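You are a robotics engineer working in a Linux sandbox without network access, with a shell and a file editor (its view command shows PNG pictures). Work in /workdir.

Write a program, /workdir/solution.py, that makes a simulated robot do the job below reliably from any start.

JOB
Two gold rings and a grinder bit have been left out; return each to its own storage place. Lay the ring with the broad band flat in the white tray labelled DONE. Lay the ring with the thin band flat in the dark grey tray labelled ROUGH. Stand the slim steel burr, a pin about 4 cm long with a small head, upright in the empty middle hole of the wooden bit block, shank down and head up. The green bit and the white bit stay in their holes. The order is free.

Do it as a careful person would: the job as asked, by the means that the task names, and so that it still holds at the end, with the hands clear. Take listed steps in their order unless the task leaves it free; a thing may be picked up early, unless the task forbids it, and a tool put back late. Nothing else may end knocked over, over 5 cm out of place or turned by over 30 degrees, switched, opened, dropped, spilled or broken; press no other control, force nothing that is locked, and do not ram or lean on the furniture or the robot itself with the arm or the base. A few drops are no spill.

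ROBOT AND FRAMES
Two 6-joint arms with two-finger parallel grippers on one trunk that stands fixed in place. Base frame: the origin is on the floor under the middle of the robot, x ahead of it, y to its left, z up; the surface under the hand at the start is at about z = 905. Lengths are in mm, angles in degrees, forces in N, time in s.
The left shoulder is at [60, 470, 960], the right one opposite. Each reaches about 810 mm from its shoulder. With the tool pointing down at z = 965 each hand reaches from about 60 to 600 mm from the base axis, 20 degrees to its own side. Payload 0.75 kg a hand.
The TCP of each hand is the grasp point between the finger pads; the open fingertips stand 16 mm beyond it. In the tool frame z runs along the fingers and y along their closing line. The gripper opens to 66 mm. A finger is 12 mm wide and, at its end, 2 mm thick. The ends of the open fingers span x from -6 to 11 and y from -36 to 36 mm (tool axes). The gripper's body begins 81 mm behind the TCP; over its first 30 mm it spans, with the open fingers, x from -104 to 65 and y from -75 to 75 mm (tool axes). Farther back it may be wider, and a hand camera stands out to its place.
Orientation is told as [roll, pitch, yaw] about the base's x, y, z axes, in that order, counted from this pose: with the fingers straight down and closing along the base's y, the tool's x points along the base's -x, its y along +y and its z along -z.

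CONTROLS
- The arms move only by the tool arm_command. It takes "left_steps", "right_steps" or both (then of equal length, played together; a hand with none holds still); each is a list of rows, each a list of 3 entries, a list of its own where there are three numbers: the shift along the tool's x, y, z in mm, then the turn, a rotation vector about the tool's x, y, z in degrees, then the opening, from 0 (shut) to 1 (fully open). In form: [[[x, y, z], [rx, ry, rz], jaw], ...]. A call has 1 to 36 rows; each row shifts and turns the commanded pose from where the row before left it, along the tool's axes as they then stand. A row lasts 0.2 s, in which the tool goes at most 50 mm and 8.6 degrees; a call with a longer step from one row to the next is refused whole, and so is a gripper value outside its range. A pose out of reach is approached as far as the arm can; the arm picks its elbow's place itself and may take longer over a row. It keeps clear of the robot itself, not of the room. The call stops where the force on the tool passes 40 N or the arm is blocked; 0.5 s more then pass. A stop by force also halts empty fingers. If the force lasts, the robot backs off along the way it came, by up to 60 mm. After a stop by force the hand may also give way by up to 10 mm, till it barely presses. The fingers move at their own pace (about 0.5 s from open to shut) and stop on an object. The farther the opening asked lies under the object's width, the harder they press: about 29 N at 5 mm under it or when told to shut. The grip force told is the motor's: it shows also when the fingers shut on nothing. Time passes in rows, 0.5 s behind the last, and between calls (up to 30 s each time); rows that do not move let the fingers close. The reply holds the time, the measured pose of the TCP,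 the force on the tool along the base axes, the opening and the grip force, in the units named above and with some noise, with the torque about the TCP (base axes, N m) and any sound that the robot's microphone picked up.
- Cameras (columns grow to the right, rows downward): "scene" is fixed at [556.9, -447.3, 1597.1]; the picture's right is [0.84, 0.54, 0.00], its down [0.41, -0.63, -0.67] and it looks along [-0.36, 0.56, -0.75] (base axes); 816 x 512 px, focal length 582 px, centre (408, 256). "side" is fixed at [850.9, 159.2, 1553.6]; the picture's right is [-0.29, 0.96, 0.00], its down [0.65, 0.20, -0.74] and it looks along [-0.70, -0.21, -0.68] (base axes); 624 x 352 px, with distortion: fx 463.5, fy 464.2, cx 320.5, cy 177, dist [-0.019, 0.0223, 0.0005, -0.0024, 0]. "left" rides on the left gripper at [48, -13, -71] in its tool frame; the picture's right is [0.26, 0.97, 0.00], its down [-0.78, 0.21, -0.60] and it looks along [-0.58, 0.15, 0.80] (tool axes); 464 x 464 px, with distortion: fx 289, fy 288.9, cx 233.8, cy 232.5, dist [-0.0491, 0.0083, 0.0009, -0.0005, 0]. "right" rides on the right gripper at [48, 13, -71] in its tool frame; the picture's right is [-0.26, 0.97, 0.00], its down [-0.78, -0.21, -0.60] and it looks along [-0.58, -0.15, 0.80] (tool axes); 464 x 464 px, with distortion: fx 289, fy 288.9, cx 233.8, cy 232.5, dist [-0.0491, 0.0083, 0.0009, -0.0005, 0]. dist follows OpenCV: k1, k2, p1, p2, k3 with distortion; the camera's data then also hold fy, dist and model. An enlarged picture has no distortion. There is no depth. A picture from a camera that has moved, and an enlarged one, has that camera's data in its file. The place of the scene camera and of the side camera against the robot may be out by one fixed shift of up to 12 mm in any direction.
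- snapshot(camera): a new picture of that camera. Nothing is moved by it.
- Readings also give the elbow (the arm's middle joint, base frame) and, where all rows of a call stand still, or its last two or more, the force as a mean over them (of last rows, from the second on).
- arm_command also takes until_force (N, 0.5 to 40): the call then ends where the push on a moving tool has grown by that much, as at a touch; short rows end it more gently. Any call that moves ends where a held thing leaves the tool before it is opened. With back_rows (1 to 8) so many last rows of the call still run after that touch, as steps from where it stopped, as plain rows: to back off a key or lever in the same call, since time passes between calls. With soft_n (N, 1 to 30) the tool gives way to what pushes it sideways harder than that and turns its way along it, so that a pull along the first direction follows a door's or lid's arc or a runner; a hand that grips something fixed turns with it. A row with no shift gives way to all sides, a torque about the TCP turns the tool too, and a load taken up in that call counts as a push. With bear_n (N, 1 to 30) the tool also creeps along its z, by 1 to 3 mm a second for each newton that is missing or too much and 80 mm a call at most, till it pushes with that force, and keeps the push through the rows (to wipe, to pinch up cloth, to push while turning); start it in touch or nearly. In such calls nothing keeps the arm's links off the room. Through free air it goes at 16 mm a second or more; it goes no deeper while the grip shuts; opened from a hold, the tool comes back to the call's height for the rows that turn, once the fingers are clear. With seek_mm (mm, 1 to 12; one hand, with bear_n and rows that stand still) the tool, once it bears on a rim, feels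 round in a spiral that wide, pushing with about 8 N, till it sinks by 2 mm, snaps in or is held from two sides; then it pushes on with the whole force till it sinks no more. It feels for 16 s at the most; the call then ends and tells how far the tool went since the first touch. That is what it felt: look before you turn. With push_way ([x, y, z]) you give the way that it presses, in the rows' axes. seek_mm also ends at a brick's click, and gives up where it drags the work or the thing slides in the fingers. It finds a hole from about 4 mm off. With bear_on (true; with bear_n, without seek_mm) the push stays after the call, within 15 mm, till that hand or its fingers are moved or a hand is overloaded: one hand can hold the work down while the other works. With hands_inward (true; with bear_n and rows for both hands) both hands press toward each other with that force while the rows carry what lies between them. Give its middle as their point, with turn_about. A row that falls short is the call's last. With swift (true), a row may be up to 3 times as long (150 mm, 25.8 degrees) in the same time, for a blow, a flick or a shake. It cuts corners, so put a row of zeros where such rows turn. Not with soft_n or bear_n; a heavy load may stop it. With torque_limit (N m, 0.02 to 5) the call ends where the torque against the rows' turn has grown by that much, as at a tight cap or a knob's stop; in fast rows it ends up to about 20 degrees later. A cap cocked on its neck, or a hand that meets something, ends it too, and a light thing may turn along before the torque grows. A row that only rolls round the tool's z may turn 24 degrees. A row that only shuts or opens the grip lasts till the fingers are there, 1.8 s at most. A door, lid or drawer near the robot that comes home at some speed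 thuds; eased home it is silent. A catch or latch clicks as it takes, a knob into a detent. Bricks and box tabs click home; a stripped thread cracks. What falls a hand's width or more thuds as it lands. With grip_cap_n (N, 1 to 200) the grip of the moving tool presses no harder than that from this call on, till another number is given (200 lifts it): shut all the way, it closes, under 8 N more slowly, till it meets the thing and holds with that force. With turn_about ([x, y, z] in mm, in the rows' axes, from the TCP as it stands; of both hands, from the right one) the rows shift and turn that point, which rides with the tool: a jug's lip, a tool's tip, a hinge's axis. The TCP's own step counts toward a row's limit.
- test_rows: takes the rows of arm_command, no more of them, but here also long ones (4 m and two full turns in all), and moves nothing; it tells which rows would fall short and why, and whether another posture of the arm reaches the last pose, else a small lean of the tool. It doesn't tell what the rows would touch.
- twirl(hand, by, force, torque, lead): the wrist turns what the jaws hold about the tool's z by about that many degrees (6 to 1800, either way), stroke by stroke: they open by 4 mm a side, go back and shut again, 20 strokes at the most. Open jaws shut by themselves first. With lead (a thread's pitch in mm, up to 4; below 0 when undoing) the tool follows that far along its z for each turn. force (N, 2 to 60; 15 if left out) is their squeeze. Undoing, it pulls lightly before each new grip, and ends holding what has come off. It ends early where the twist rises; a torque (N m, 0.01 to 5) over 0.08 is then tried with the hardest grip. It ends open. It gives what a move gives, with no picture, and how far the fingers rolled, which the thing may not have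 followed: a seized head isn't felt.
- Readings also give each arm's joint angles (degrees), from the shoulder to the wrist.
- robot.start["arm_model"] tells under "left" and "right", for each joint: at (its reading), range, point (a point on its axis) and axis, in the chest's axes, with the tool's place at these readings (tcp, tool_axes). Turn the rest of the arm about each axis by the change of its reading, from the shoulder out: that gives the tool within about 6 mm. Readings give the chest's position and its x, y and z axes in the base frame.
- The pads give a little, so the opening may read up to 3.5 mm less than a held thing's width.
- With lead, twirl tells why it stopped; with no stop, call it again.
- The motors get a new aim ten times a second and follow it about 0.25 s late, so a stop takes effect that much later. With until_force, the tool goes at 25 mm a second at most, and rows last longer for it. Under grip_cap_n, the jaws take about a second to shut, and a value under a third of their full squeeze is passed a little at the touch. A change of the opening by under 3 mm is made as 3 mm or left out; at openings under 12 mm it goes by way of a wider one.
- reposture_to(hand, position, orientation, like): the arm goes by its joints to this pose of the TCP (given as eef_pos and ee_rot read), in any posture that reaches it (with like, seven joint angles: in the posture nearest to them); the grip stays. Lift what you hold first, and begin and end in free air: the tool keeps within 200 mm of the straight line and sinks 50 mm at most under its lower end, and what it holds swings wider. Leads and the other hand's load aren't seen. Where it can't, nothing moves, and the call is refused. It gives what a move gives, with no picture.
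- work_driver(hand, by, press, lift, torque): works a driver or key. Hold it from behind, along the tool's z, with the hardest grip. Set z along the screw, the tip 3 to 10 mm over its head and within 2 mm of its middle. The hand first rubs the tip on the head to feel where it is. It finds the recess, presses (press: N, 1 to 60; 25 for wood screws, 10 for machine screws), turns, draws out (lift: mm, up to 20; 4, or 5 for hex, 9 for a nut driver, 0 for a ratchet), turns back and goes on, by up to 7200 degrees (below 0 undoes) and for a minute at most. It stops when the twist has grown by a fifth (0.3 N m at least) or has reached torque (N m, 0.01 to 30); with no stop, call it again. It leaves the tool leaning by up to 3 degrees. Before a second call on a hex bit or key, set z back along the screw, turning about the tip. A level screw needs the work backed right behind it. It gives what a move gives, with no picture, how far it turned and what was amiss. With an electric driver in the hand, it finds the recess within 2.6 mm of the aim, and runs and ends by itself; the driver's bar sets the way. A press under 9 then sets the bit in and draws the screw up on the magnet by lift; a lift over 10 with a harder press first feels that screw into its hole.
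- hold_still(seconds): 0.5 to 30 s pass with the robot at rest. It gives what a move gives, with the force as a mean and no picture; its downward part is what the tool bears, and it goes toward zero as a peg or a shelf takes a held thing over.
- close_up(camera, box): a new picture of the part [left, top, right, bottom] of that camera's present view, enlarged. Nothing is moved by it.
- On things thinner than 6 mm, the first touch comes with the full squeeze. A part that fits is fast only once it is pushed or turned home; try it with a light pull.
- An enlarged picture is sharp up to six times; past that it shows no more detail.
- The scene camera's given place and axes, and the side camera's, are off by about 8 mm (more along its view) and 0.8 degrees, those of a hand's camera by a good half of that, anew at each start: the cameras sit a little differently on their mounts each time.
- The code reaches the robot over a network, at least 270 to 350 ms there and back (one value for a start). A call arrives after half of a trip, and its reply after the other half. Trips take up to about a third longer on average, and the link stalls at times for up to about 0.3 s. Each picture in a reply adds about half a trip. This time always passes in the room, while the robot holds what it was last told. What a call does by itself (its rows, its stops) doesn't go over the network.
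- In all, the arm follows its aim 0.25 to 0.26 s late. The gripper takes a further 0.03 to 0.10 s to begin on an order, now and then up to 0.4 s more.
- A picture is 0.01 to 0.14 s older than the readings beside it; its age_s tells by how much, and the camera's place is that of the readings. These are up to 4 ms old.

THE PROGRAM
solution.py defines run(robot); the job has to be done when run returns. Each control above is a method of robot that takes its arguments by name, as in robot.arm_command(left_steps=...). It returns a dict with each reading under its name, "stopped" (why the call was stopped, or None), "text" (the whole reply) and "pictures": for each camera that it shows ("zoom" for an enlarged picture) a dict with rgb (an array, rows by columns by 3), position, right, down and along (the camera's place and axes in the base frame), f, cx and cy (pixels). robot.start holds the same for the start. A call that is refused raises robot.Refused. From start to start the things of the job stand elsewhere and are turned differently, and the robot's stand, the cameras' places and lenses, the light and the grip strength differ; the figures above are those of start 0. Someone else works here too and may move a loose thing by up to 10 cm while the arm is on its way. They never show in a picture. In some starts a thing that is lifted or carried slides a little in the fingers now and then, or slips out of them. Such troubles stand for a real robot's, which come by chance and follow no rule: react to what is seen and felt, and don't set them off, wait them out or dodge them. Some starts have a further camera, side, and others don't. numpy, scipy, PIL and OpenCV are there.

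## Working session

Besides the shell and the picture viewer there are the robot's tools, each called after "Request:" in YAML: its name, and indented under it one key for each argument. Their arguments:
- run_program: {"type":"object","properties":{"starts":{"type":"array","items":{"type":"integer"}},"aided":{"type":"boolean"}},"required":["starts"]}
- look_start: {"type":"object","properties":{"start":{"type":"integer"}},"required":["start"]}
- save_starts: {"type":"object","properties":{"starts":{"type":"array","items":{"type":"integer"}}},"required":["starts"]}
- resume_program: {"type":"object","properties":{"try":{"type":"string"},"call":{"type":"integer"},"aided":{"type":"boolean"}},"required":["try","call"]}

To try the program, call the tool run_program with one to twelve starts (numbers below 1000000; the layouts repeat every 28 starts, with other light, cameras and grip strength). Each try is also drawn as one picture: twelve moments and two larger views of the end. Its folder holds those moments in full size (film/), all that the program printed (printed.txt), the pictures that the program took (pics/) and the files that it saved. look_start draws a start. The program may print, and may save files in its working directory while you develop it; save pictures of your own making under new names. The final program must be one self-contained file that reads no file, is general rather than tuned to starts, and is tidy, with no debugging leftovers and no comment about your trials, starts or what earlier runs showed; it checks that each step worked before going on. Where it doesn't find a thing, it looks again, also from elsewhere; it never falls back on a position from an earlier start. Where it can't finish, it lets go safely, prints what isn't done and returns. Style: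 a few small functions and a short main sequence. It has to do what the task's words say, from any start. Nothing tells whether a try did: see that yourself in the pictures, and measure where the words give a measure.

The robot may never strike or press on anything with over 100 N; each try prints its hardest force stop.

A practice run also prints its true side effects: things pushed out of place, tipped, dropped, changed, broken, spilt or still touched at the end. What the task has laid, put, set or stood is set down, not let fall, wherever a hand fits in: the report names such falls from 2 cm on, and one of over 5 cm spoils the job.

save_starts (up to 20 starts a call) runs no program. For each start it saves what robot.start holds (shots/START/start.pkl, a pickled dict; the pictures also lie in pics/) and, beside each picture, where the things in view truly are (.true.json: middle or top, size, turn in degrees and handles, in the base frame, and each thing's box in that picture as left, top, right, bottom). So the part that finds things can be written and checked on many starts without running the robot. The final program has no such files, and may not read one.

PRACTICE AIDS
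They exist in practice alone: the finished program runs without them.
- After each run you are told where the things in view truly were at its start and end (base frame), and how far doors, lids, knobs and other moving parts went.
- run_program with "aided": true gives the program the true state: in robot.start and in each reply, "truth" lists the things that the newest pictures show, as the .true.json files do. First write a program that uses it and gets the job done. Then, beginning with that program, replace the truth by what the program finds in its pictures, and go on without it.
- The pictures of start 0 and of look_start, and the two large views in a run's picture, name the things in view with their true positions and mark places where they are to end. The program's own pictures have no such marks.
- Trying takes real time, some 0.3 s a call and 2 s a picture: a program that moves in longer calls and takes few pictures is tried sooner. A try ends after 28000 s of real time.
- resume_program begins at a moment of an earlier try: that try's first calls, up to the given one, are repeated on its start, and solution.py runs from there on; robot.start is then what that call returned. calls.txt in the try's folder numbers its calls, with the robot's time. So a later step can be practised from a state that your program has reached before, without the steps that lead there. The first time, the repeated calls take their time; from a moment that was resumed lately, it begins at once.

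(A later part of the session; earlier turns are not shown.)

Request:
run_program:
  starts: [2000,2001,2002,2003,2004,2005,2006,2007,2008,2009,2010,2011]
  aided: false

```text
start 2000: the program ran to its end; ended at 531 s after 287 calls; force stops 0; side effects: none; picture: runs/031_start2000/film.png
truly, at the start (base frame, mm): broad cast ring middle [334.0, 140.0, 908.0], turned 99.0 degrees; white ring tray top [340.0, 271.0, 908.0], turned 2.0 degrees; rough ring middle [336.0, -18.0, 907.0], turned 33.0 degrees; grey ring tray top [440.0, 0.0, 908.0], turned 90.0 degrees; steel burr bit middle [339.0, -100.0, 908.0], turned 90.0 degrees; bit block middle hole top [366.0, -235.0, 915.0], turned -29.0 degrees; white ring tray middle [340.0, 271.0, 913.0], turned 2.0 degrees; green rubber point middle [340.0, -222.0, 936.0], turned -29.0 degrees; wooden bit block middle [366.0, -235.0, 915.0], turned -29.0 degrees; white felt bob middle [392.0, -249.0, 935.0], turned -29.0 degrees; grey ring tray middle [440.0, 0.0, 913.0], turned 90.0 degrees; wooden ring stick middle [518.0, 60.0, 916.0], turned 94.0 degrees; blow gun trigger middle [522.0, -213.0, 914.0], turned to -0.0 degrees (shut 0.0, open 14.0); yellow polishing cloth middle [602.0, 202.0, 906.0], its own corners [[690.0, 118.0, 906.0], [686.0, 285.0, 907.0], [519.0, 283.0, 908.0], [522.0, 117.0, 906.0]], 100% lying open; blue blow gun middle [546.0, -185.0, 914.0], turned 90.0 degrees; red rouge bar middle [600.0, -10.0, 916.0], turned 100.0 degrees
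truly, at the end (base frame, mm): broad cast ring middle [340.0, 275.0, 912.0], turned 101.0 degrees; white ring tray top [343.0, 275.0, 908.0], turned 2.0 degrees; rough ring middle [439.0, -12.0, 911.0], turned 21.0 degrees; grey ring tray top [437.0, 4.0, 908.0], turned 90.0 degrees; steel burr bit middle [366.0, -235.0, 934.0], turned 108.0 degrees; bit block middle hole top [366.0, -235.0, 915.0], turned -29.0 degrees; white ring tray middle [343.0, 275.0, 913.0], turned 2.0 degrees; green rubber point middle [340.0, -222.0, 936.0], turned -29.0 degrees; white felt bob middle [392.0, -249.0, 935.0], turned -29.0 degrees; wooden bit block middle [366.0, -235.0, 915.0], turned -29.0 degrees; red air cock middle [558.0, -520.0, 967.0], turned to 90.0 degrees (shut 0.0, open 90.0); blow gun trigger middle [522.0, -213.0, 914.0], turned to -0.0 degrees (shut 0.0, open 14.0); blue blow gun middle [546.0, -185.0, 914.0], turned 90.0 degrees; blue blow gun hose middle [618.0, -298.0, 910.0]; yellow polishing cloth middle [602.0, 202.0, 906.0], its own corners [[690.0, 118.0, 906.0], [686.0, 285.0, 907.0], [519.0, 283.0, 908.0], [522.0, 117.0, 906.0]], 100% lying open
truly, parts that move: blow gun trigger turns from 0 (shut) to 14 (open) degrees: -0 at the start, -0 to -0 on the way, -0 at the end; red air cock turns from 0 (shut) to 90 (open) degrees: 90 at the start, 90 to 90 on the way, 90 at the end; bench scale tare button slides from 0 (shut) to 2 (open) mm: -0 at the start, -0 to -0 on the way, -0 at the end; press ram slides from 0 (shut) to 42 (open) mm: 0 at the start, 0 to 0 on the way, 0 at the end
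Note: what was taken for the white tray is the grey tray.
Note: what was taken for the broad ring is the thin ring.

start 2001: the program ran to its end; ended at 514 s after 280 calls; force stops 0; side effects: none; picture: runs/031_start2001/film.png
truly, at the start (base frame, mm): broad cast ring middle [323.0, 107.0, 908.0], turned 80.0 degrees; white ring tray top [394.0, 267.0, 908.0], turned 153.0 degrees; rough ring middle [272.0, -48.0, 907.0], turned 133.0 degrees; grey ring tray top [391.0, 2.0, 908.0], turned -85.0 degrees; steel burr bit middle [339.0, -100.0, 908.0], turned 90.0 degrees; bit block middle hole top [395.0, -288.0, 915.0], turned -41.0 degrees; green rubber point middle [372.0, -270.0, 936.0], turned -41.0 degrees; white ring tray middle [394.0, 267.0, 913.0], turned 153.0 degrees; wooden bit block middle [395.0, -288.0, 915.0], turned -41.0 degrees; white felt bob middle [418.0, -308.0, 935.0], turned -41.0 degrees; grey ring tray middle [391.0, 2.0, 913.0], turned -85.0 degrees; blow gun trigger middle [522.0, -213.0, 914.0], turned to -0.0 degrees (shut 0.0, open 14.0); wooden ring stick middle [518.0, 60.0, 916.0], turned 94.0 degrees; blue blow gun middle [546.0, -185.0, 914.0], turned 90.0 degrees; yellow polishing cloth middle [602.0, 202.0, 906.0], its own corners [[690.0, 118.0, 906.0], [686.0, 285.0, 907.0], [519.0, 283.0, 908.0], [522.0, 117.0, 906.0]], 100% lying open; red rouge bar middle [600.0, -10.0, 916.0], turned 100.0 degrees
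truly, at the end (base frame, mm): broad cast ring middle [388.0, 267.0, 912.0], turned 102.0 degrees; white ring tray top [392.0, 263.0, 908.0], turned 153.0 degrees; rough ring middle [402.0, -9.0, 911.0], turned 128.0 degrees; grey ring tray top [393.0, 0.0, 908.0], turned -85.0 degrees; steel burr bit middle [396.0, -290.0, 934.0], turned 150.0 degrees; bit block middle hole top [396.0, -288.0, 915.0], turned -41.0 degrees; green rubber point middle [373.0, -270.0, 936.0], turned -40.0 degrees; white felt bob middle [418.0, -308.0, 935.0], turned -41.0 degrees; wooden bit block middle [396.0, -288.0, 915.0], turned -41.0 degrees; white ring tray middle [392.0, 263.0, 913.0], turned 153.0 degrees; bench scale tare button middle [534.0, 525.0, 924.0], slid to -0.0 (shut 0.0, open 2.0); red air cock middle [558.0, -520.0, 967.0], turned to 90.0 degrees (shut 0.0, open 90.0); blow gun trigger middle [522.0, -213.0, 914.0], turned to -0.0 degrees (shut 0.0, open 14.0); blue blow gun middle [546.0, -185.0, 914.0], turned 90.0 degrees; blue blow gun hose middle [618.0, -298.0, 910.0]; yellow polishing cloth middle [602.0, 202.0, 906.0], its own corners [[690.0, 118.0, 906.0], [686.0, 285.0, 907.0], [519.0, 283.0, 908.0], [522.0, 117.0, 906.0]], 100% lying open
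truly, parts that move: blow gun trigger turns from 0 (shut) to 14 (open) degrees: -0 at the start, -0 to -0 on the way, -0 at the end; red air cock turns from 0 (shut) to 90 (open) degrees: 90 at the start, 90 to 90 on the way, 90 at the end; bench scale tare button slides from 0 (shut) to 2 (open) mm: -0 at the start, -0 to -0 on the way, -0 at the end; press ram slides from 0 (shut) to 42 (open) mm: 0 at the start, 0 to 0 on the way, 0 at the end
Note: what was taken for the white tray is the grey tray.

start 2002: the program ran to its end; ended at 414 s after 210 calls; force stops 0; side effects: none; picture: runs/031_start2002/film.png
truly, at the start (base frame, mm): broad cast ring middle [304.0, 95.0, 908.0], turned -17.0 degrees; white ring tray top [348.0, 253.0, 908.0], turned -113.0 degrees; rough ring middle [299.0, 51.0, 907.0], turned -94.0 degrees; grey ring tray top [440.0, 0.0, 908.0], turned 90.0 degrees; steel burr bit middle [339.0, -100.0, 908.0], turned 90.0 degrees; bit block middle hole top [362.0, -241.0, 915.0], turned 169.0 degrees; white felt bob middle [333.0, -235.0, 935.0], turned 169.0 degrees; green rubber point middle [391.0, -245.0, 936.0], turned 169.0 degrees; wooden bit block middle [362.0, -241.0, 915.0], turned 169.0 degrees; white ring tray middle [348.0, 253.0, 913.0], turned -113.0 degrees; grey ring tray middle [440.0, 0.0, 913.0], turned 90.0 degrees; blow gun trigger middle [522.0, -213.0, 914.0], turned to -0.0 degrees (shut 0.0, open 14.0); blue blow gun middle [546.0, -185.0, 914.0], turned 90.0 degrees; wooden ring stick middle [518.0, 60.0, 916.0], turned 94.0 degrees; red rouge bar middle [600.0, -10.0, 916.0], turned 100.0 degrees; yellow polishing cloth middle [602.0, 202.0, 906.0], its own corners [[690.0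, 118.0, 906.0], [686.0, 285.0, 907.0], [519.0, 283.0, 908.0], [522.0, 117.0, 906.0]], 100% lying open
truly, at the end (base frame, mm): broad cast ring middle [346.0, 249.0, 912.0], turned 6.0 degrees; white ring tray top [345.0, 249.0, 908.0], turned -113.0 degrees; rough ring middle [443.0, 15.0, 911.0], turned -96.0 degrees; grey ring tray top [443.0, 3.0, 908.0], turned 90.0 degrees; steel burr bit middle [363.0, -242.0, 934.0], turned 123.0 degrees; bit block middle hole top [362.0, -241.0, 915.0], turned 169.0 degrees; white felt bob middle [332.0, -236.0, 935.0], turned 169.0 degrees; green rubber point middle [390.0, -246.0, 936.0], turned 170.0 degrees; white ring tray middle [345.0, 249.0, 913.0], turned -113.0 degrees; wooden bit block middle [362.0, -241.0, 915.0], turned 169.0 degrees; red air cock middle [558.0, -520.0, 967.0], turned to 90.0 degrees (shut 0.0, open 90.0); bench scale tare button middle [534.0, 525.0, 924.0], slid to -0.0 (shut 0.0, open 2.0); blow gun trigger middle [522.0, -213.0, 914.0], turned to -0.0 degrees (shut 0.0, open 14.0); blue blow gun middle [546.0, -185.0, 914.0], turned 90.0 degrees; blue blow gun hose middle [618.0, -298.0, 910.0]; yellow polishing cloth middle [602.0, 202.0, 906.0], its own corners [[690.0, 118.0, 906.0], [686.0, 285.0, 907.0], [519.0, 283.0, 908.0], [522.0, 117.0, 906.0]], 100% lying open
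truly, parts that move: blow gun trigger turns from 0 (shut) to 14 (open) degrees: -0 at the start, -0 to -0 on the way, -0 at the end; red air cock turns from 0 (shut) to 90 (open) degrees: 90 at the start, 90 to 90 on the way, 90 at the end; bench scale tare button slides from 0 (shut) to 2 (open) mm: -0 at the start, -0 to -0 on the way, -0 at the end; press ram slides from 0 (shut) to 42 (open) mm: 0 at the start, 0 to 0 on the way, 0 at the end
Note: what was taken for the white tray is the grey tray.
Note: what was taken for the broad ring is the thin ring.

start 2003: the program ran to its end; ended at 516 s after 291 calls; force stops 0; side effects: none; picture: runs/031_start2003/film.png
truly, at the start (base frame, mm): broad cast ring middle [245.0, 136.0, 908.0], turned 37.0 degrees; white ring tray top [356.0, 177.0, 908.0], turned 41.0 degrees; rough ring middle [231.0, 41.0, 907.0], turned -134.0 degrees; grey ring tray top [361.0, -5.0, 908.0], turned -55.0 degrees; steel burr bit middle [339.0, -150.0, 908.0], turned 90.0 degrees; bit block middle hole top [396.0, -266.0, 915.0], turned -177.0 degrees; white felt bob middle [366.0, -267.0, 935.0], turned -178.0 degrees; green rubber point middle [425.0, -264.0, 936.0], turned -177.0 degrees; white ring tray middle [356.0, 177.0, 913.0], turned 41.0 degrees; wooden bit block middle [396.0, -266.0, 915.0], turned -177.0 degrees; grey ring tray middle [361.0, -5.0, 913.0], turned -55.0 degrees; blow gun trigger middle [522.0, -263.0, 914.0], turned to -0.0 degrees (shut 0.0, open 14.0); blue blow gun middle [546.0, -235.0, 914.0], turned 90.0 degrees; wooden ring stick middle [518.0, 10.0, 916.0], turned 94.0 degrees; red rouge bar middle [600.0, -60.0, 916.0], turned 100.0 degrees; yellow polishing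 cloth middle [602.0, 152.0, 906.0], its own corners [[690.0, 68.0, 906.0], [686.0, 235.0, 907.0], [519.0, 233.0, 908.0], [522.0, 67.0, 906.0]], 100% lying open
truly, at the end (base frame, mm): broad cast ring middle [352.0, 179.0, 912.0], turned 53.0 degrees; white ring tray top [359.0, 179.0, 908.0], turned 41.0 degrees; rough ring middle [363.0, -13.0, 911.0], turned -155.0 degrees; grey ring tray top [364.0, -7.0, 908.0], turned -55.0 degrees; steel burr bit middle [396.0, -264.0, 934.0], turned -126.0 degrees; bit block middle hole top [397.0, -264.0, 915.0], turned -178.0 degrees; white felt bob middle [367.0, -265.0, 935.0], turned -178.0 degrees; wooden bit block middle [397.0, -264.0, 915.0], turned -178.0 degrees; green rubber point middle [426.0, -262.0, 936.0], turned -178.0 degrees; white ring tray middle [359.0, 179.0, 913.0], turned 41.0 degrees; bench scale tare button middle [534.0, 475.0, 924.0], slid to -0.0 (shut 0.0, open 2.0); blow gun trigger middle [522.0, -263.0, 914.0], turned to -0.0 degrees (shut 0.0, open 14.0); blue blow gun middle [546.0, -235.0, 914.0], turned 90.0 degrees; red air cock middle [558.0, -570.0, 967.0], turned to 90.0 degrees (shut 0.0, open 90.0); lot card middle [380.0, 710.0, 905.0], turned -94.0 degrees; blue blow gun hose middle [618.0, -348.0, 910.0]
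truly, parts that move: blow gun trigger turns from 0 (shut) to 14 (open) degrees: -0 at the start, -0 to -0 on the way, -0 at the end; bench scale tare button slides from 0 (shut) to 2 (open) mm: -0 at the start, -0 to -0 on the way, -0 at the end; press ram slides from 0 (shut) to 42 (open) mm: 0 at the start, 0 to 0 on the way, 0 at the end; red air cock turns from 0 (shut) to 90 (open) degrees: 90 at the start, 90 to 90 on the way, 90 at the end
Note: what was taken for the white tray is the grey tray.
Note: what was taken for the broad ring is the thin ring.

start 2004: the program ran to its end; ended at 595 s after 339 calls; force stops 0; side effects: none; picture: runs/031_start2004/film.png
truly, at the start (base frame, mm): broad cast ring middle [232.0, 188.0, 908.0], turned 24.0 degrees; white ring tray top [373.0, 153.0, 908.0], turned -88.0 degrees; rough ring middle [305.0, 71.0, 907.0], turned -60.0 degrees; grey ring tray top [400.0, -12.0, 908.0], turned -178.0 degrees; steel burr bit middle [339.0, -100.0, 908.0], turned 90.0 degrees; bit block middle hole top [412.0, -184.0, 915.0], turned -104.0 degrees; green rubber point middle [418.0, -156.0, 936.0], turned -104.0 degrees; white ring tray middle [373.0, 153.0, 913.0], turned -88.0 degrees; white felt bob middle [405.0, -213.0, 935.0], turned -104.0 degrees; wooden bit block middle [412.0, -184.0, 915.0], turned -104.0 degrees; grey ring tray middle [400.0, -12.0, 913.0], turned -178.0 degrees; blow gun trigger middle [522.0, -213.0, 914.0], turned to -0.0 degrees (shut 0.0, open 14.0); wooden ring stick middle [518.0, 60.0, 916.0], turned 94.0 degrees; blue blow gun middle [546.0, -185.0, 914.0], turned 90.0 degrees; red rouge bar middle [600.0, -10.0, 916.0], turned 100.0 degrees; yellow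 polishing cloth middle [602.0, 203.0, 906.0], its own corners [[690.0, 118.0, 906.0], [686.0, 286.0, 907.0], [519.0, 284.0, 908.0], [522.0, 117.0, 906.0]], 100% lying open
truly, at the end (base frame, mm): broad cast ring middle [350.0, 161.0, 912.0], turned 39.0 degrees; white ring tray top [371.0, 151.0, 908.0], turned -88.0 degrees; rough ring middle [388.0, -3.0, 911.0], turned -10.0 degrees; grey ring tray top [400.0, -13.0, 908.0], turned -178.0 degrees; steel burr bit middle [413.0, -184.0, 934.0], turned 103.0 degrees; bit block middle hole top [412.0, -185.0, 915.0], turned -104.0 degrees; white felt bob middle [404.0, -214.0, 935.0], turned -104.0 degrees; wooden bit block middle [412.0, -185.0, 915.0], turned -104.0 degrees; white ring tray middle [371.0, 151.0, 913.0], turned -88.0 degrees; green rubber point middle [418.0, -156.0, 936.0], turned -104.0 degrees; red air cock middle [558.0, -520.0, 967.0], turned to 90.0 degrees (shut 0.0, open 90.0); blow gun trigger middle [522.0, -213.0, 914.0], turned to -0.0 degrees (shut 0.0, open 14.0); blue blow gun middle [546.0, -185.0, 914.0], turned 90.0 degrees; blue blow gun hose middle [618.0, -298.0, 910.0]; yellow polishing cloth middle [602.0, 203.0, 906.0], its own corners [[690.0, 118.0, 906.0], [686.0, 286.0, 907.0], [519.0, 284.0, 908.0], [522.0, 117.0, 906.0]], 100% lying open; grey ring tray middle [400.0, -13.0, 913.0], turned -178.0 degrees
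truly, parts that move: blow gun trigger turns from 0 (shut) to 14 (open) degrees: -0 at the start, -0 to -0 on the way, -0 at the end; red air cock turns from 0 (shut) to 90 (open) degrees: 90 at the start, 90 to 90 on the way, 90 at the end; press ram slides from 0 (shut) to 42 (open) mm: 0 at the start, 0 to 0 on the way, 0 at the end; bench scale tare button slides from 0 (shut) to 2 (open) mm: -0 at the start, -0 to -0 on the way, -0 at the end
Note: what was taken for the white tray is the grey tray.
Note: what was taken for the broad ring is the thin ring.
Note: the fingers do not settle beside the burr.

start 2005: the program ran to its end; ended at 574 s after 358 calls; force stops 0; side effects: none; picture: runs/031_start2005/film.png
truly, at the start (base frame, mm): broad cast ring middle [303.0, 95.0, 908.0], turned -120.0 degrees; white ring tray top [341.0, 275.0, 908.0], turned 176.0 degrees; rough ring middle [247.0, -1.0, 907.0], turned -111.0 degrees; grey ring tray top [418.0, 57.0, 908.0], turned -97.0 degrees; steel burr bit middle [339.0, -100.0, 908.0], turned 90.0 degrees; bit block middle hole top [412.0, -195.0, 915.0], turned 149.0 degrees; white felt bob middle [386.0, -179.0, 935.0], turned 149.0 degrees; grey ring tray middle [418.0, 57.0, 913.0], turned -97.0 degrees; wooden bit block middle [412.0, -195.0, 915.0], turned 149.0 degrees; green rubber point middle [437.0, -209.0, 936.0], turned 149.0 degrees; white ring tray middle [341.0, 275.0, 913.0], turned 176.0 degrees; wooden ring stick middle [518.0, 60.0, 916.0], turned 94.0 degrees; blow gun trigger middle [522.0, -213.0, 914.0], turned to -0.0 degrees (shut 0.0, open 14.0); blue blow gun middle [546.0, -185.0, 914.0], turned 90.0 degrees; red rouge bar middle [600.0,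 -10.0, 916.0], turned 100.0 degrees; yellow polishing cloth middle [602.0, 202.0, 906.0], its own corners [[690.0, 118.0, 906.0], [686.0, 285.0, 907.0], [519.0, 283.0, 908.0], [522.0, 117.0, 906.0]], 100% lying open
truly, at the end (base frame, mm): broad cast ring middle [336.0, 275.0, 912.0], turned -93.0 degrees; white ring tray top [339.0, 272.0, 908.0], turned 176.0 degrees; rough ring middle [418.0, 55.0, 911.0], turned -93.0 degrees; grey ring tray top [418.0, 57.0, 908.0], turned -97.0 degrees; steel burr bit middle [413.0, -193.0, 934.0], turned 137.0 degrees; bit block middle hole top [415.0, -193.0, 915.0], turned 149.0 degrees; white ring tray middle [339.0, 272.0, 913.0], turned 176.0 degrees; white felt bob middle [389.0, -177.0, 935.0], turned 149.0 degrees; green rubber point middle [440.0, -207.0, 935.0], turned 149.0 degrees; wooden bit block middle [415.0, -193.0, 915.0], turned 149.0 degrees; bench scale tare button middle [534.0, 525.0, 924.0], slid to -0.0 (shut 0.0, open 2.0); red air cock middle [558.0, -520.0, 967.0], turned to 90.0 degrees (shut 0.0, open 90.0); blow gun trigger middle [522.0, -213.0, 914.0], turned to -0.0 degrees (shut 0.0, open 14.0); blue blow gun middle [546.0, -185.0, 914.0], turned 90.0 degrees; grey ring tray middle [418.0, 57.0, 913.0], turned -97.0 degrees; blue blow gun hose middle [618.0, -298.0, 910.0]
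truly, parts that move: blow gun trigger turns from 0 (shut) to 14 (open) degrees: -0 at the start, -0 to -0 on the way, -0 at the end; red air cock turns from 0 (shut) to 90 (open) degrees: 90 at the start, 90 to 90 on the way, 90 at the end; bench scale tare button slides from 0 (shut) to 2 (open) mm: -0 at the start, -0 to -0 on the way, -0 at the end
Note: what was taken for the white tray is the grey tray.

start 2006: the program ran to its end; ended at 694 s after 386 calls; force stops 0; side effects: none; picture: runs/031_start2006/film.png
truly, at the start (base frame, mm): broad cast ring middle [283.0, 177.0, 908.0], turned -172.0 degrees; white ring tray top [379.0, 300.0, 908.0], turned 0.0 degrees; rough ring middle [323.0, 0.0, 907.0], turned -171.0 degrees; grey ring tray top [440.0, 50.0, 908.0], turned 90.0 degrees; steel burr bit middle [339.0, -50.0, 908.0], turned 90.0 degrees; bit block middle hole top [412.0, -240.0, 915.0], turned -59.0 degrees; green rubber point middle [396.0, -215.0, 936.0], turned -59.0 degrees; wooden bit block middle [412.0, -240.0, 915.0], turned -59.0 degrees; white felt bob middle [427.0, -266.0, 935.0], turned -59.0 degrees; grey ring tray middle [440.0, 50.0, 913.0], turned 90.0 degrees; white ring tray middle [379.0, 300.0, 913.0], turned 0.0 degrees; blow gun trigger middle [522.0, -163.0, 914.0], turned to -0.0 degrees (shut 0.0, open 14.0); wooden ring stick middle [518.0, 110.0, 916.0], turned 94.0 degrees; blue blow gun middle [546.0, -135.0, 914.0], turned 90.0 degrees; red rouge bar middle [600.0, 40.0, 916.0], turned 100.0 degrees; yellow polishing cloth middle [602.0, 253.0, 906.0], its own corners [[690.0, 168.0, 906.0], [686.0, 336.0, 907.0], [519.0, 334.0, 908.0], [522.0, 167.0, 906.0]], 100% lying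 open
truly, at the end (base frame, mm): broad cast ring middle [373.0, 295.0, 912.0], turned -163.0 degrees; white ring tray top [379.0, 296.0, 908.0], turned 0.0 degrees; rough ring middle [437.0, 46.0, 911.0], turned -156.0 degrees; grey ring tray top [437.0, 46.0, 908.0], turned 90.0 degrees; steel burr bit middle [410.0, -240.0, 934.0], turned 116.0 degrees; bit block middle hole top [410.0, -241.0, 915.0], turned -59.0 degrees; white ring tray middle [379.0, 296.0, 913.0], turned 0.0 degrees; white felt bob middle [426.0, -267.0, 935.0], turned -59.0 degrees; green rubber point middle [395.0, -217.0, 936.0], turned -59.0 degrees; wooden bit block middle [410.0, -241.0, 915.0], turned -59.0 degrees; red air cock middle [558.0, -470.0, 967.0], turned to 90.0 degrees (shut 0.0, open 90.0); blow gun trigger middle [522.0, -163.0, 914.0], turned to -0.0 degrees (shut 0.0, open 14.0); blue blow gun middle [546.0, -135.0, 914.0], turned 90.0 degrees; vice jaw middle [232.0, -770.0, 975.0], slid to -0.0 (shut 0.0, open 80.0); cotton polishing mop middle [560.0, -655.0, 1020.0], turned to 0.0 degrees (shut 0.0, open 360.0); yellow polishing cloth middle [602.0, 253.0, 906.0], its own corners [[690.0, 168.0, 906.0], [686.0, 336.0, 907.0], [519.0, 334.0, 908.0], [522.0, 167.0, 906.0]], 100% lying open
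truly, parts that move: blow gun trigger turns from 0 (shut) to 14 (open) degrees: -0 at the start, -0 to -0 on the way, -0 at the end; red air cock turns from 0 (shut) to 90 (open) degrees: 90 at the start, 90 to 90 on the way, 90 at the end; vice jaw slides from 0 (shut) to 80 (open) mm: -0 at the start, -0 to -0 on the way, -0 at the end; press ram slides from 0 (shut) to 42 (open) mm: 0 at the start, 0 to 0 on the way, 0 at the end; bench scale tare button slides from 0 (shut) to 2 (open) mm: -0 at the start, -0 to -0 on the way, -0 at the end; cotton polishing mop turns from 0 (shut) to 360 (open) degrees: 0 at the start, 0 to 0 on the way, 0 at the end
Note: what was taken for the broad ring is the thin ring.
Note: the block's empty hole is not in sight.
Note: the block's empty hole is not in sight.

start 2007: the program ran to its end; ended at 481 s after 252 calls; force stops 0; side effects: none; picture: runs/031_start2007/film.png
truly, at the start (base frame, mm): broad cast ring middle [264.0, 71.0, 908.0], turned 50.0 degrees; white ring tray top [415.0, 244.0, 908.0], turned -81.0 degrees; rough ring middle [286.0, -13.0, 907.0], turned -45.0 degrees; grey ring tray top [407.0, -18.0, 908.0], turned -173.0 degrees; steel burr bit middle [339.0, -100.0, 908.0], turned 90.0 degrees; bit block middle hole top [424.0, -252.0, 915.0], turned -91.0 degrees; green rubber point middle [424.0, -223.0, 936.0], turned -91.0 degrees; grey ring tray middle [407.0, -18.0, 913.0], turned -173.0 degrees; white felt bob middle [424.0, -282.0, 935.0], turned -91.0 degrees; wooden bit block middle [424.0, -252.0, 915.0], turned -91.0 degrees; white ring tray middle [415.0, 244.0, 913.0], turned -81.0 degrees; blow gun trigger middle [522.0, -213.0, 914.0], turned to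 -0.0 degrees (shut 0.0, open 14.0); wooden ring stick middle [518.0, 60.0, 916.0], turned 94.0 degrees; blue blow gun middle [546.0, -185.0, 914.0], turned 90.0 degrees; red rouge bar middle [600.0, -10.0, 916.0], turned 100.0 degrees; yellow polishing cloth middle [602.0, 203.0, 906.0], its own corners [[690.0, 118.0, 906.0], [686.0, 286.0, 907.0], [519.0, 284.0, 908.0], [522.0, 117.0, 906.0]], 100% lying open
truly, at the end (base frame, mm): broad cast ring middle [410.0, 241.0, 912.0], turned 79.0 degrees; white ring tray top [413.0, 240.0, 908.0], turned -81.0 degrees; rough ring middle [403.0, -14.0, 911.0], turned -53.0 degrees; grey ring tray top [404.0, -16.0, 908.0], turned -173.0 degrees; steel burr bit middle [425.0, -253.0, 934.0], turned 3.0 degrees; bit block middle hole top [423.0, -252.0, 915.0], turned -91.0 degrees; white felt bob middle [423.0, -282.0, 935.0], turned -91.0 degrees; green rubber point middle [423.0, -223.0, 936.0], turned -91.0 degrees; wooden bit block middle [423.0, -252.0, 915.0], turned -91.0 degrees; white ring tray middle [413.0, 240.0, 913.0], turned -81.0 degrees; bench scale tare button middle [534.0, 525.0, 924.0], slid to -0.0 (shut 0.0, open 2.0); red air cock middle [558.0, -520.0, 967.0], turned to 90.0 degrees (shut 0.0, open 90.0); blow gun trigger middle [522.0, -213.0, 914.0], turned to -0.0 degrees (shut 0.0, open 14.0); blue blow gun middle [546.0, -185.0, 914.0], turned 90.0 degrees; blue blow gun hose middle [618.0, -298.0, 910.0]; yellow polishing cloth middle [602.0, 203.0, 906.0], its own corners [[690.0, 118.0, 906.0], [686.0, 286.0, 907.0], [519.0, 284.0, 908.0], [522.0, 117.0, 906.0]], 100% lying open
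truly, parts that move: blow gun trigger turns from 0 (shut) to 14 (open) degrees: -0 at the start, -0 to -0 on the way, -0 at the end; red air cock turns from 0 (shut) to 90 (open) degrees: 90 at the start, 90 to 90 on the way, 90 at the end; bench scale tare button slides from 0 (shut) to 2 (open) mm: -0 at the start, -0 to -0 on the way, -0 at the end; press ram slides from 0 (shut) to 42 (open) mm: 0 at the start, 0 to 0 on the way, 0 at the end
Note: what was taken for the white tray is the grey tray.
Note: what was taken for the broad ring is the thin ring.

start 2008: the program ran to its end; ended at 493 s after 257 calls; force stops 0; side effects: none; picture: runs/031_start2008/film.png
truly, at the start (base frame, mm): broad cast ring middle [313.0, 169.0, 908.0], turned 75.0 degrees; white ring tray top [425.0, 340.0, 908.0], turned -58.0 degrees; rough ring middle [330.0, 21.0, 907.0], turned 22.0 degrees; grey ring tray top [461.0, 84.0, 908.0], turned 0.0 degrees; steel burr bit middle [389.0, -50.0, 908.0], turned 90.0 degrees; bit block middle hole top [408.0, -138.0, 915.0], turned 118.0 degrees; white felt bob middle [394.0, -112.0, 935.0], turned 118.0 degrees; wooden bit block middle [408.0, -138.0, 915.0], turned 118.0 degrees; green rubber point middle [423.0, -163.0, 936.0], turned 118.0 degrees; white ring tray middle [425.0, 340.0, 913.0], turned -58.0 degrees; grey ring tray middle [461.0, 84.0, 913.0], turned 0.0 degrees; wooden ring stick middle [568.0, 110.0, 916.0], turned 94.0 degrees; blow gun trigger middle [572.0, -163.0, 914.0], turned to -0.0 degrees (shut 0.0, open 14.0); blue blow gun middle [596.0, -135.0, 914.0], turned 90.0 degrees; yellow polishing cloth middle [652.0, 252.0, 906.0], its own corners [[740.0, 168.0,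 906.0], [736.0, 335.0, 907.0], [569.0, 333.0, 908.0], [572.0, 167.0, 906.0]], 100% lying open; red rouge bar middle [650.0, 40.0, 916.0], turned 100.0 degrees
truly, at the end (base frame, mm): broad cast ring middle [424.0, 343.0, 912.0], turned 105.0 degrees; white ring tray top [426.0, 340.0, 908.0], turned -57.0 degrees; rough ring middle [458.0, 85.0, 911.0], turned 38.0 degrees; grey ring tray top [459.0, 82.0, 908.0], turned 0.0 degrees; steel burr bit middle [408.0, -138.0, 934.0], turned 17.0 degrees; bit block middle hole top [406.0, -138.0, 915.0], turned 118.0 degrees; white ring tray middle [426.0, 340.0, 913.0], turned -57.0 degrees; green rubber point middle [421.0, -162.0, 935.0], turned 118.0 degrees; wooden bit block middle [406.0, -138.0, 915.0], turned 118.0 degrees; white felt bob middle [392.0, -111.0, 935.0], turned 118.0 degrees; red air cock middle [608.0, -470.0, 967.0], turned to 90.0 degrees (shut 0.0, open 90.0); grey ring tray middle [459.0, 82.0, 913.0], turned 0.0 degrees; vice jaw middle [282.0, -770.0, 975.0], slid to -0.0 (shut 0.0, open 80.0); bench scale tare button middle [584.0, 575.0, 924.0], slid to -0.0 (shut 0.0, open 2.0); blow gun trigger middle [572.0, -163.0, 914.0], turned to -0.0 degrees (shut 0.0, open 14.0); vice screw bar middle [207.0, -770.0, 951.0], turned to -0.0 degrees (shut 0.0, open 200.0)
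truly, parts that move: blow gun trigger turns from 0 (shut) to 14 (open) degrees: -0 at the start, -0 to -0 on the way, -0 at the end; red air cock turns from 0 (shut) to 90 (open) degrees: 90 at the start, 90 to 90 on the way, 90 at the end; vice jaw slides from 0 (shut) to 80 (open) mm: -0 at the start, -0 to -0 on the way, -0 at the end; vice screw bar turns from 0 (shut) to 200 (open) degrees: -0 at the start, -0 to -0 on the way, -0 at the end; bench scale tare button slides from 0 (shut) to 2 (open) mm: -0 at the start, -0 to -0 on the way, -0 at the end; press ram slides from 0 (shut) to 42 (open) mm: 0 at the start, 0 to 0 on the way, 0 at the end
Note: what was taken for the broad ring is the thin ring.

start 2009: the program ran to its end; ended at 491 s after 261 calls; force stops 0; side effects: none; picture: runs/031_start2009/film.png
truly, at the start (base frame, mm): broad cast ring middle [357.0, 114.0, 908.0], turned 63.0 degrees; white ring tray top [449.0, 196.0, 908.0], turned 177.0 degrees; rough ring middle [309.0, -63.0, 907.0], turned -166.0 degrees; grey ring tray top [431.0, -37.0, 908.0], turned 137.0 degrees; steel burr bit middle [389.0, -150.0, 908.0], turned 90.0 degrees; bit block middle hole top [513.0, -332.0, 915.0], turned -129.0 degrees; grey ring tray middle [431.0, -37.0, 913.0], turned 137.0 degrees; white ring tray middle [449.0, 196.0, 913.0], turned 177.0 degrees; white felt bob middle [494.0, -355.0, 935.0], turned -129.0 degrees; green rubber point middle [530.0, -309.0, 936.0], turned -129.0 degrees; wooden bit block middle [513.0, -332.0, 915.0], turned -129.0 degrees; wooden ring stick middle [568.0, 10.0, 916.0], turned 94.0 degrees; blow gun trigger middle [572.0, -263.0, 914.0], turned to -0.0 degrees (shut 0.0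, open 14.0); blue blow gun middle [596.0, -235.0, 914.0], turned 90.0 degrees; yellow polishing cloth middle [652.0, 152.0, 906.0], its own corners [[740.0, 68.0, 906.0], [736.0, 235.0, 907.0], [569.0, 233.0, 908.0], [572.0, 67.0, 906.0]], 100% lying open; red rouge bar middle [650.0, -60.0, 916.0], turned 100.0 degrees
truly, at the end (base frame, mm): broad cast ring middle [446.0, 193.0, 912.0], turned 75.0 degrees; white ring tray top [447.0, 193.0, 908.0], turned 177.0 degrees; rough ring middle [427.0, -31.0, 911.0], turned -175.0 degrees; grey ring tray top [428.0, -34.0, 908.0], turned 137.0 degrees; steel burr bit middle [516.0, -331.0, 934.0], turned -10.0 degrees; bit block middle hole top [514.0, -332.0, 915.0], turned -129.0 degrees; white felt bob middle [495.0, -355.0, 935.0], turned -129.0 degrees; wooden bit block middle [514.0, -332.0, 915.0], turned -129.0 degrees; green rubber point middle [531.0, -309.0, 936.0], turned -129.0 degrees; white ring tray middle [447.0, 193.0, 913.0], turned 177.0 degrees; bench scale tare button middle [584.0, 475.0, 924.0], slid to -0.0 (shut 0.0, open 2.0); blow gun trigger middle [572.0, -263.0, 914.0], turned to -0.0 degrees (shut 0.0, open 14.0); blue blow gun middle [596.0, -235.0, 914.0], turned 90.0 degrees; lot card middle [430.0, 710.0, 905.0], turned -94.0 degrees; red air cock middle [608.0, -570.0, 967.0], turned to 90.0 degrees (shut 0.0, open 90.0); grey ring tray middle [428.0, -34.0, 913.0], turned 137.0 degrees
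truly, parts that move: blow gun trigger turns from 0 (shut) to 14 (open) degrees: -0 at the start, -0 to -0 on the way, -0 at the end; red air cock turns from 0 (shut) to 90 (open) degrees: 90 at the start, 90 to 90 on the way, 90 at the end; bench scale tare button slides from 0 (shut) to 2 (open) mm: -0 at the start, -0 to -0 on the way, -0 at the end; press ram slides from 0 (shut) to 42 (open) mm: 0 at the start, 0 to 0 on the way, 0 at the end
Note: what was taken for the white tray is the grey tray.
Note: what was taken for the broad ring is the thin ring.

start 2010: the program ran to its end; ended at 586 s after 343 calls; force stops 0; side effects: none; picture: runs/031_start2010/film.png
truly, at the start (base frame, mm): broad cast ring middle [281.0, 279.0, 908.0], turned -155.0 degrees; white ring tray top [401.0, 339.0, 908.0], turned 0.0 degrees; rough ring middle [303.0, 71.0, 907.0], turned 60.0 degrees; grey ring tray top [440.0, 50.0, 908.0], turned 90.0 degrees; steel burr bit middle [339.0, -50.0, 908.0], turned 90.0 degrees; bit block middle hole top [350.0, -212.0, 915.0], turned -74.0 degrees; green rubber point middle [341.0, -184.0, 936.0], turned -74.0 degrees; grey ring tray middle [440.0, 50.0, 913.0], turned 90.0 degrees; wooden bit block middle [350.0, -212.0, 915.0], turned -74.0 degrees; white ring tray middle [401.0, 339.0, 913.0], turned 0.0 degrees; white felt bob middle [358.0, -241.0, 935.0], turned -74.0 degrees; wooden ring stick middle [518.0, 110.0, 916.0], turned 94.0 degrees; blow gun trigger middle [522.0, -163.0, 914.0], turned to -0.0 degrees (shut 0.0, open 14.0); blue blow gun middle [546.0, -135.0, 914.0], turned 90.0 degrees; red rouge bar middle [600.0, 40.0, 916.0], turned 100.0 degrees; yellow polishing cloth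 middle [602.0, 252.0, 906.0], its own corners [[690.0, 168.0, 906.0], [686.0, 335.0, 907.0], [519.0, 333.0, 908.0], [522.0, 167.0, 906.0]], 100% lying open
truly, at the end (base frame, mm): broad cast ring middle [396.0, 340.0, 912.0], turned -133.0 degrees; white ring tray top [401.0, 336.0, 908.0], turned 0.0 degrees; rough ring middle [438.0, 64.0, 911.0], turned 74.0 degrees; grey ring tray top [438.0, 46.0, 908.0], turned 90.0 degrees; steel burr bit middle [353.0, -211.0, 934.0], turned 119.0 degrees; bit block middle hole top [353.0, -210.0, 915.0], turned -74.0 degrees; white felt bob middle [361.0, -239.0, 935.0], turned -74.0 degrees; white ring tray middle [401.0, 336.0, 913.0], turned 0.0 degrees; wooden bit block middle [353.0, -210.0, 915.0], turned -74.0 degrees; green rubber point middle [343.0, -183.0, 935.0], turned -74.0 degrees; red air cock middle [558.0, -470.0, 967.0], turned to 90.0 degrees (shut 0.0, open 90.0); bench scale tare button middle [534.0, 575.0, 924.0], slid to -0.0 (shut 0.0, open 2.0); blow gun trigger middle [522.0, -163.0, 914.0], turned to -0.0 degrees (shut 0.0, open 14.0); blue blow gun middle [546.0, -135.0, 914.0], turned 90.0 degrees; vice jaw middle [232.0, -770.0, 975.0], slid to -0.0 (shut 0.0, open 80.0); cotton polishing mop middle [560.0, -656.0, 1020.0], turned to 0.0 degrees (shut 0.0, open 360.0)
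truly, parts that move: blow gun trigger turns from 0 (shut) to 14 (open) degrees: -0 at the start, -0 to -0 on the way, -0 at the end; red air cock turns from 0 (shut) to 90 (open) degrees: 90 at the start, 90 to 90 on the way, 90 at the end; vice jaw slides from 0 (shut) to 80 (open) mm: -0 at the start, -0 to -0 on the way, -0 at the end; cotton polishing mop turns from 0 (shut) to 360 (open) degrees: 0 at the start, 0 to 0 on the way, 0 at the end; bench scale tare button slides from 0 (shut) to 2 (open) mm: -0 at the start, -0 to -0 on the way, -0 at the end; press ram slides from 0 (shut) to 42 (open) mm: 0 at the start, 0 to 0 on the way, 0 at the end
Note: what was taken for the broad ring is the thin ring.

start 2011: the program ran to its end; ended at 558 s after 297 calls; force stops 1, the hardest at 40 N; side effects: none; picture: runs/031_start2011/film.png
truly, at the start (base frame, mm): broad cast ring middle [316.0, 227.0, 908.0], turned 122.0 degrees; white ring tray top [417.0, 336.0, 908.0], turned 5.0 degrees; rough ring middle [252.0, 54.0, 907.0], turned -12.0 degrees; grey ring tray top [399.0, 75.0, 908.0], turned 91.0 degrees; steel burr bit middle [339.0, -50.0, 908.0], turned 90.0 degrees; bit block middle hole top [430.0, -209.0, 915.0], turned 87.0 degrees; grey ring tray middle [399.0, 75.0, 913.0], turned 91.0 degrees; white felt bob middle [432.0, -179.0, 935.0], turned 87.0 degrees; white ring tray middle [417.0, 336.0, 913.0], turned 5.0 degrees; wooden bit block middle [430.0, -209.0, 915.0], turned 87.0 degrees; green rubber point middle [429.0, -238.0, 936.0], turned 87.0 degrees; wooden ring stick middle [518.0, 110.0, 916.0], turned 94.0 degrees; blow gun trigger middle [522.0, -163.0, 914.0], turned to -0.0 degrees (shut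 0.0, open 14.0); blue blow gun middle [546.0, -135.0, 914.0], turned 90.0 degrees; red rouge bar middle [600.0, 40.0, 916.0], turned 100.0 degrees; yellow polishing cloth middle [602.0, 253.0, 906.0], its own corners [[690.0, 168.0, 906.0], [686.0, 336.0, 907.0], [519.0, 334.0, 908.0], [522.0, 167.0, 906.0]], 100% lying open
truly, at the end (base frame, mm): broad cast ring middle [430.0, 350.0, 912.0], turned 159.0 degrees; white ring tray top [419.0, 341.0, 908.0], turned 5.0 degrees; rough ring middle [397.0, 71.0, 911.0], turned -6.0 degrees; grey ring tray top [396.0, 72.0, 908.0], turned 91.0 degrees; steel burr bit middle [430.0, -207.0, 934.0], turned -85.0 degrees; bit block middle hole top [430.0, -209.0, 915.0], turned 87.0 degrees; white ring tray middle [419.0, 341.0, 913.0], turned 5.0 degrees; green rubber point middle [430.0, -238.0, 936.0], turned 87.0 degrees; wooden bit block middle [430.0, -209.0, 915.0], turned 87.0 degrees; white felt bob middle [432.0, -179.0, 935.0], turned 87.0 degrees; red air cock middle [558.0, -470.0, 967.0], turned to 90.0 degrees (shut 0.0, open 90.0); blow gun trigger middle [522.0, -163.0, 914.0], turned to -0.0 degrees (shut 0.0, open 14.0); grey ring tray middle [396.0, 72.0, 913.0], turned 91.0 degrees; blue blow gun middle [546.0, -135.0, 914.0], turned 90.0 degrees; vice jaw middle [232.0, -770.0, 975.0], slid to -0.0 (shut 0.0, open 80.0); yellow polishing cloth middle [602.0, 253.0, 906.0], its own corners [[690.0, 168.0, 906.0], [686.0, 336.0, 907.0], [519.0, 334.0, 908.0], [522.0, 167.0, 906.0]], 100% lying open
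truly, parts that move: blow gun trigger turns from 0 (shut) to 14 (open) degrees: -0 at the start, -0 to -0 on the way, -0 at the end; red air cock turns from 0 (shut) to 90 (open) degrees: 90 at the start, 90 to 90 on the way, 90 at the end; vice jaw slides from 0 (shut) to 80 (open) mm: -0 at the start, -0 to -0 on the way, -0 at the end; press ram slides from 0 (shut) to 42 (open) mm: 0 at the start, 0 to 0 on the way, 0 at the end; cotton polishing mop turns from 0 (shut) to 360 (open) degrees: 0 at the start, 0 to 0 on the way, 0 at the end; bench scale tare button slides from 0 (shut) to 2 (open) mm: -0 at the start, -0 to -0 on the way, -0 at the end
Note: what was taken for the white tray is the grey tray.
Note: what was taken for the broad ring is the thin ring.
Note: the left arm stopped in row 2 (left hand): the force on the tool passed its limit at 40 N (the readings are from after the stop); the commanded pose is now the measured one.
```

```bash
cd /workdir; ls runs/031_start2011 runs/031_start2011/pics | head -100 | tr '\n' ' '; echo; grep -n -i "stop" runs/031_start2011/calls.txt | head; head -5 runs/031_start2011/calls.txt | cut -c1-300
```

```text
runs/031_start2011: calls.txt film film.png pics printed.txt solution.py  runs/031_start2011/pics: 000_left.json 000_left.png 000_right.json 000_right.png 000_scene.json 000_scene.png 000_side.json 000_side.png 004_left.json 004_left.png 006_left.json 006_left.png 009_left.json 009_left.png 011_left.json 011_left.png 014_left.json 014_left.png 018_right.json 018_right.png 021_right.json 021_right.png 023_right.json 023_right.png 026_right.json 026_right.png 028_right.json 028_right.png 032_left.json 032_left.png 035_left.json 035_left.png 038_zoom.json 038_zoom.png 041_zoom.json 041_zoom.png 045_zoom.json 045_zoom.png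 048_zoom.json 048_zoom.png 052_left.json 052_left.png 054_zoom.json 054_zoom.png 057_zoom.json 057_zoom.png 072_zoom.json 072_zoom.png 078_left.json 078_left.png 080_zoom.json 080_zoom.png 083_zoom.json 083_zoom.png 098_zoom.json 098_zoom.png 119_left.json 119_left.png 122_zoom.json 122_zoom.png 124_left.json 124_left.png 126_zoom.json 126_zoom.png 129_zoom.json 129_zoom.png 149_zoom.json 149_zoom.png 170_left.json 170_left.png 172_zoom.json 172_zoom.png 175_zoom.json 175_zoom.png 178_zoom.json 178_zoom.png 180_right.json 180_right.png 182_zoom.json 182_zoom.png 194_zoom.json 194_zoom.png 205_zoom.json 205_zoom.png 227_zoom.json 227_zoom.png 229_zoom.json 229_zoom.png 232_zoom.json 232_zoom.png 244_zoom.json 
1 3.6 s arm_command
2 5.8 s arm_command
3 6.2 s snapshot
4 8.8 s arm_command
5 9.1 s snapshot
```

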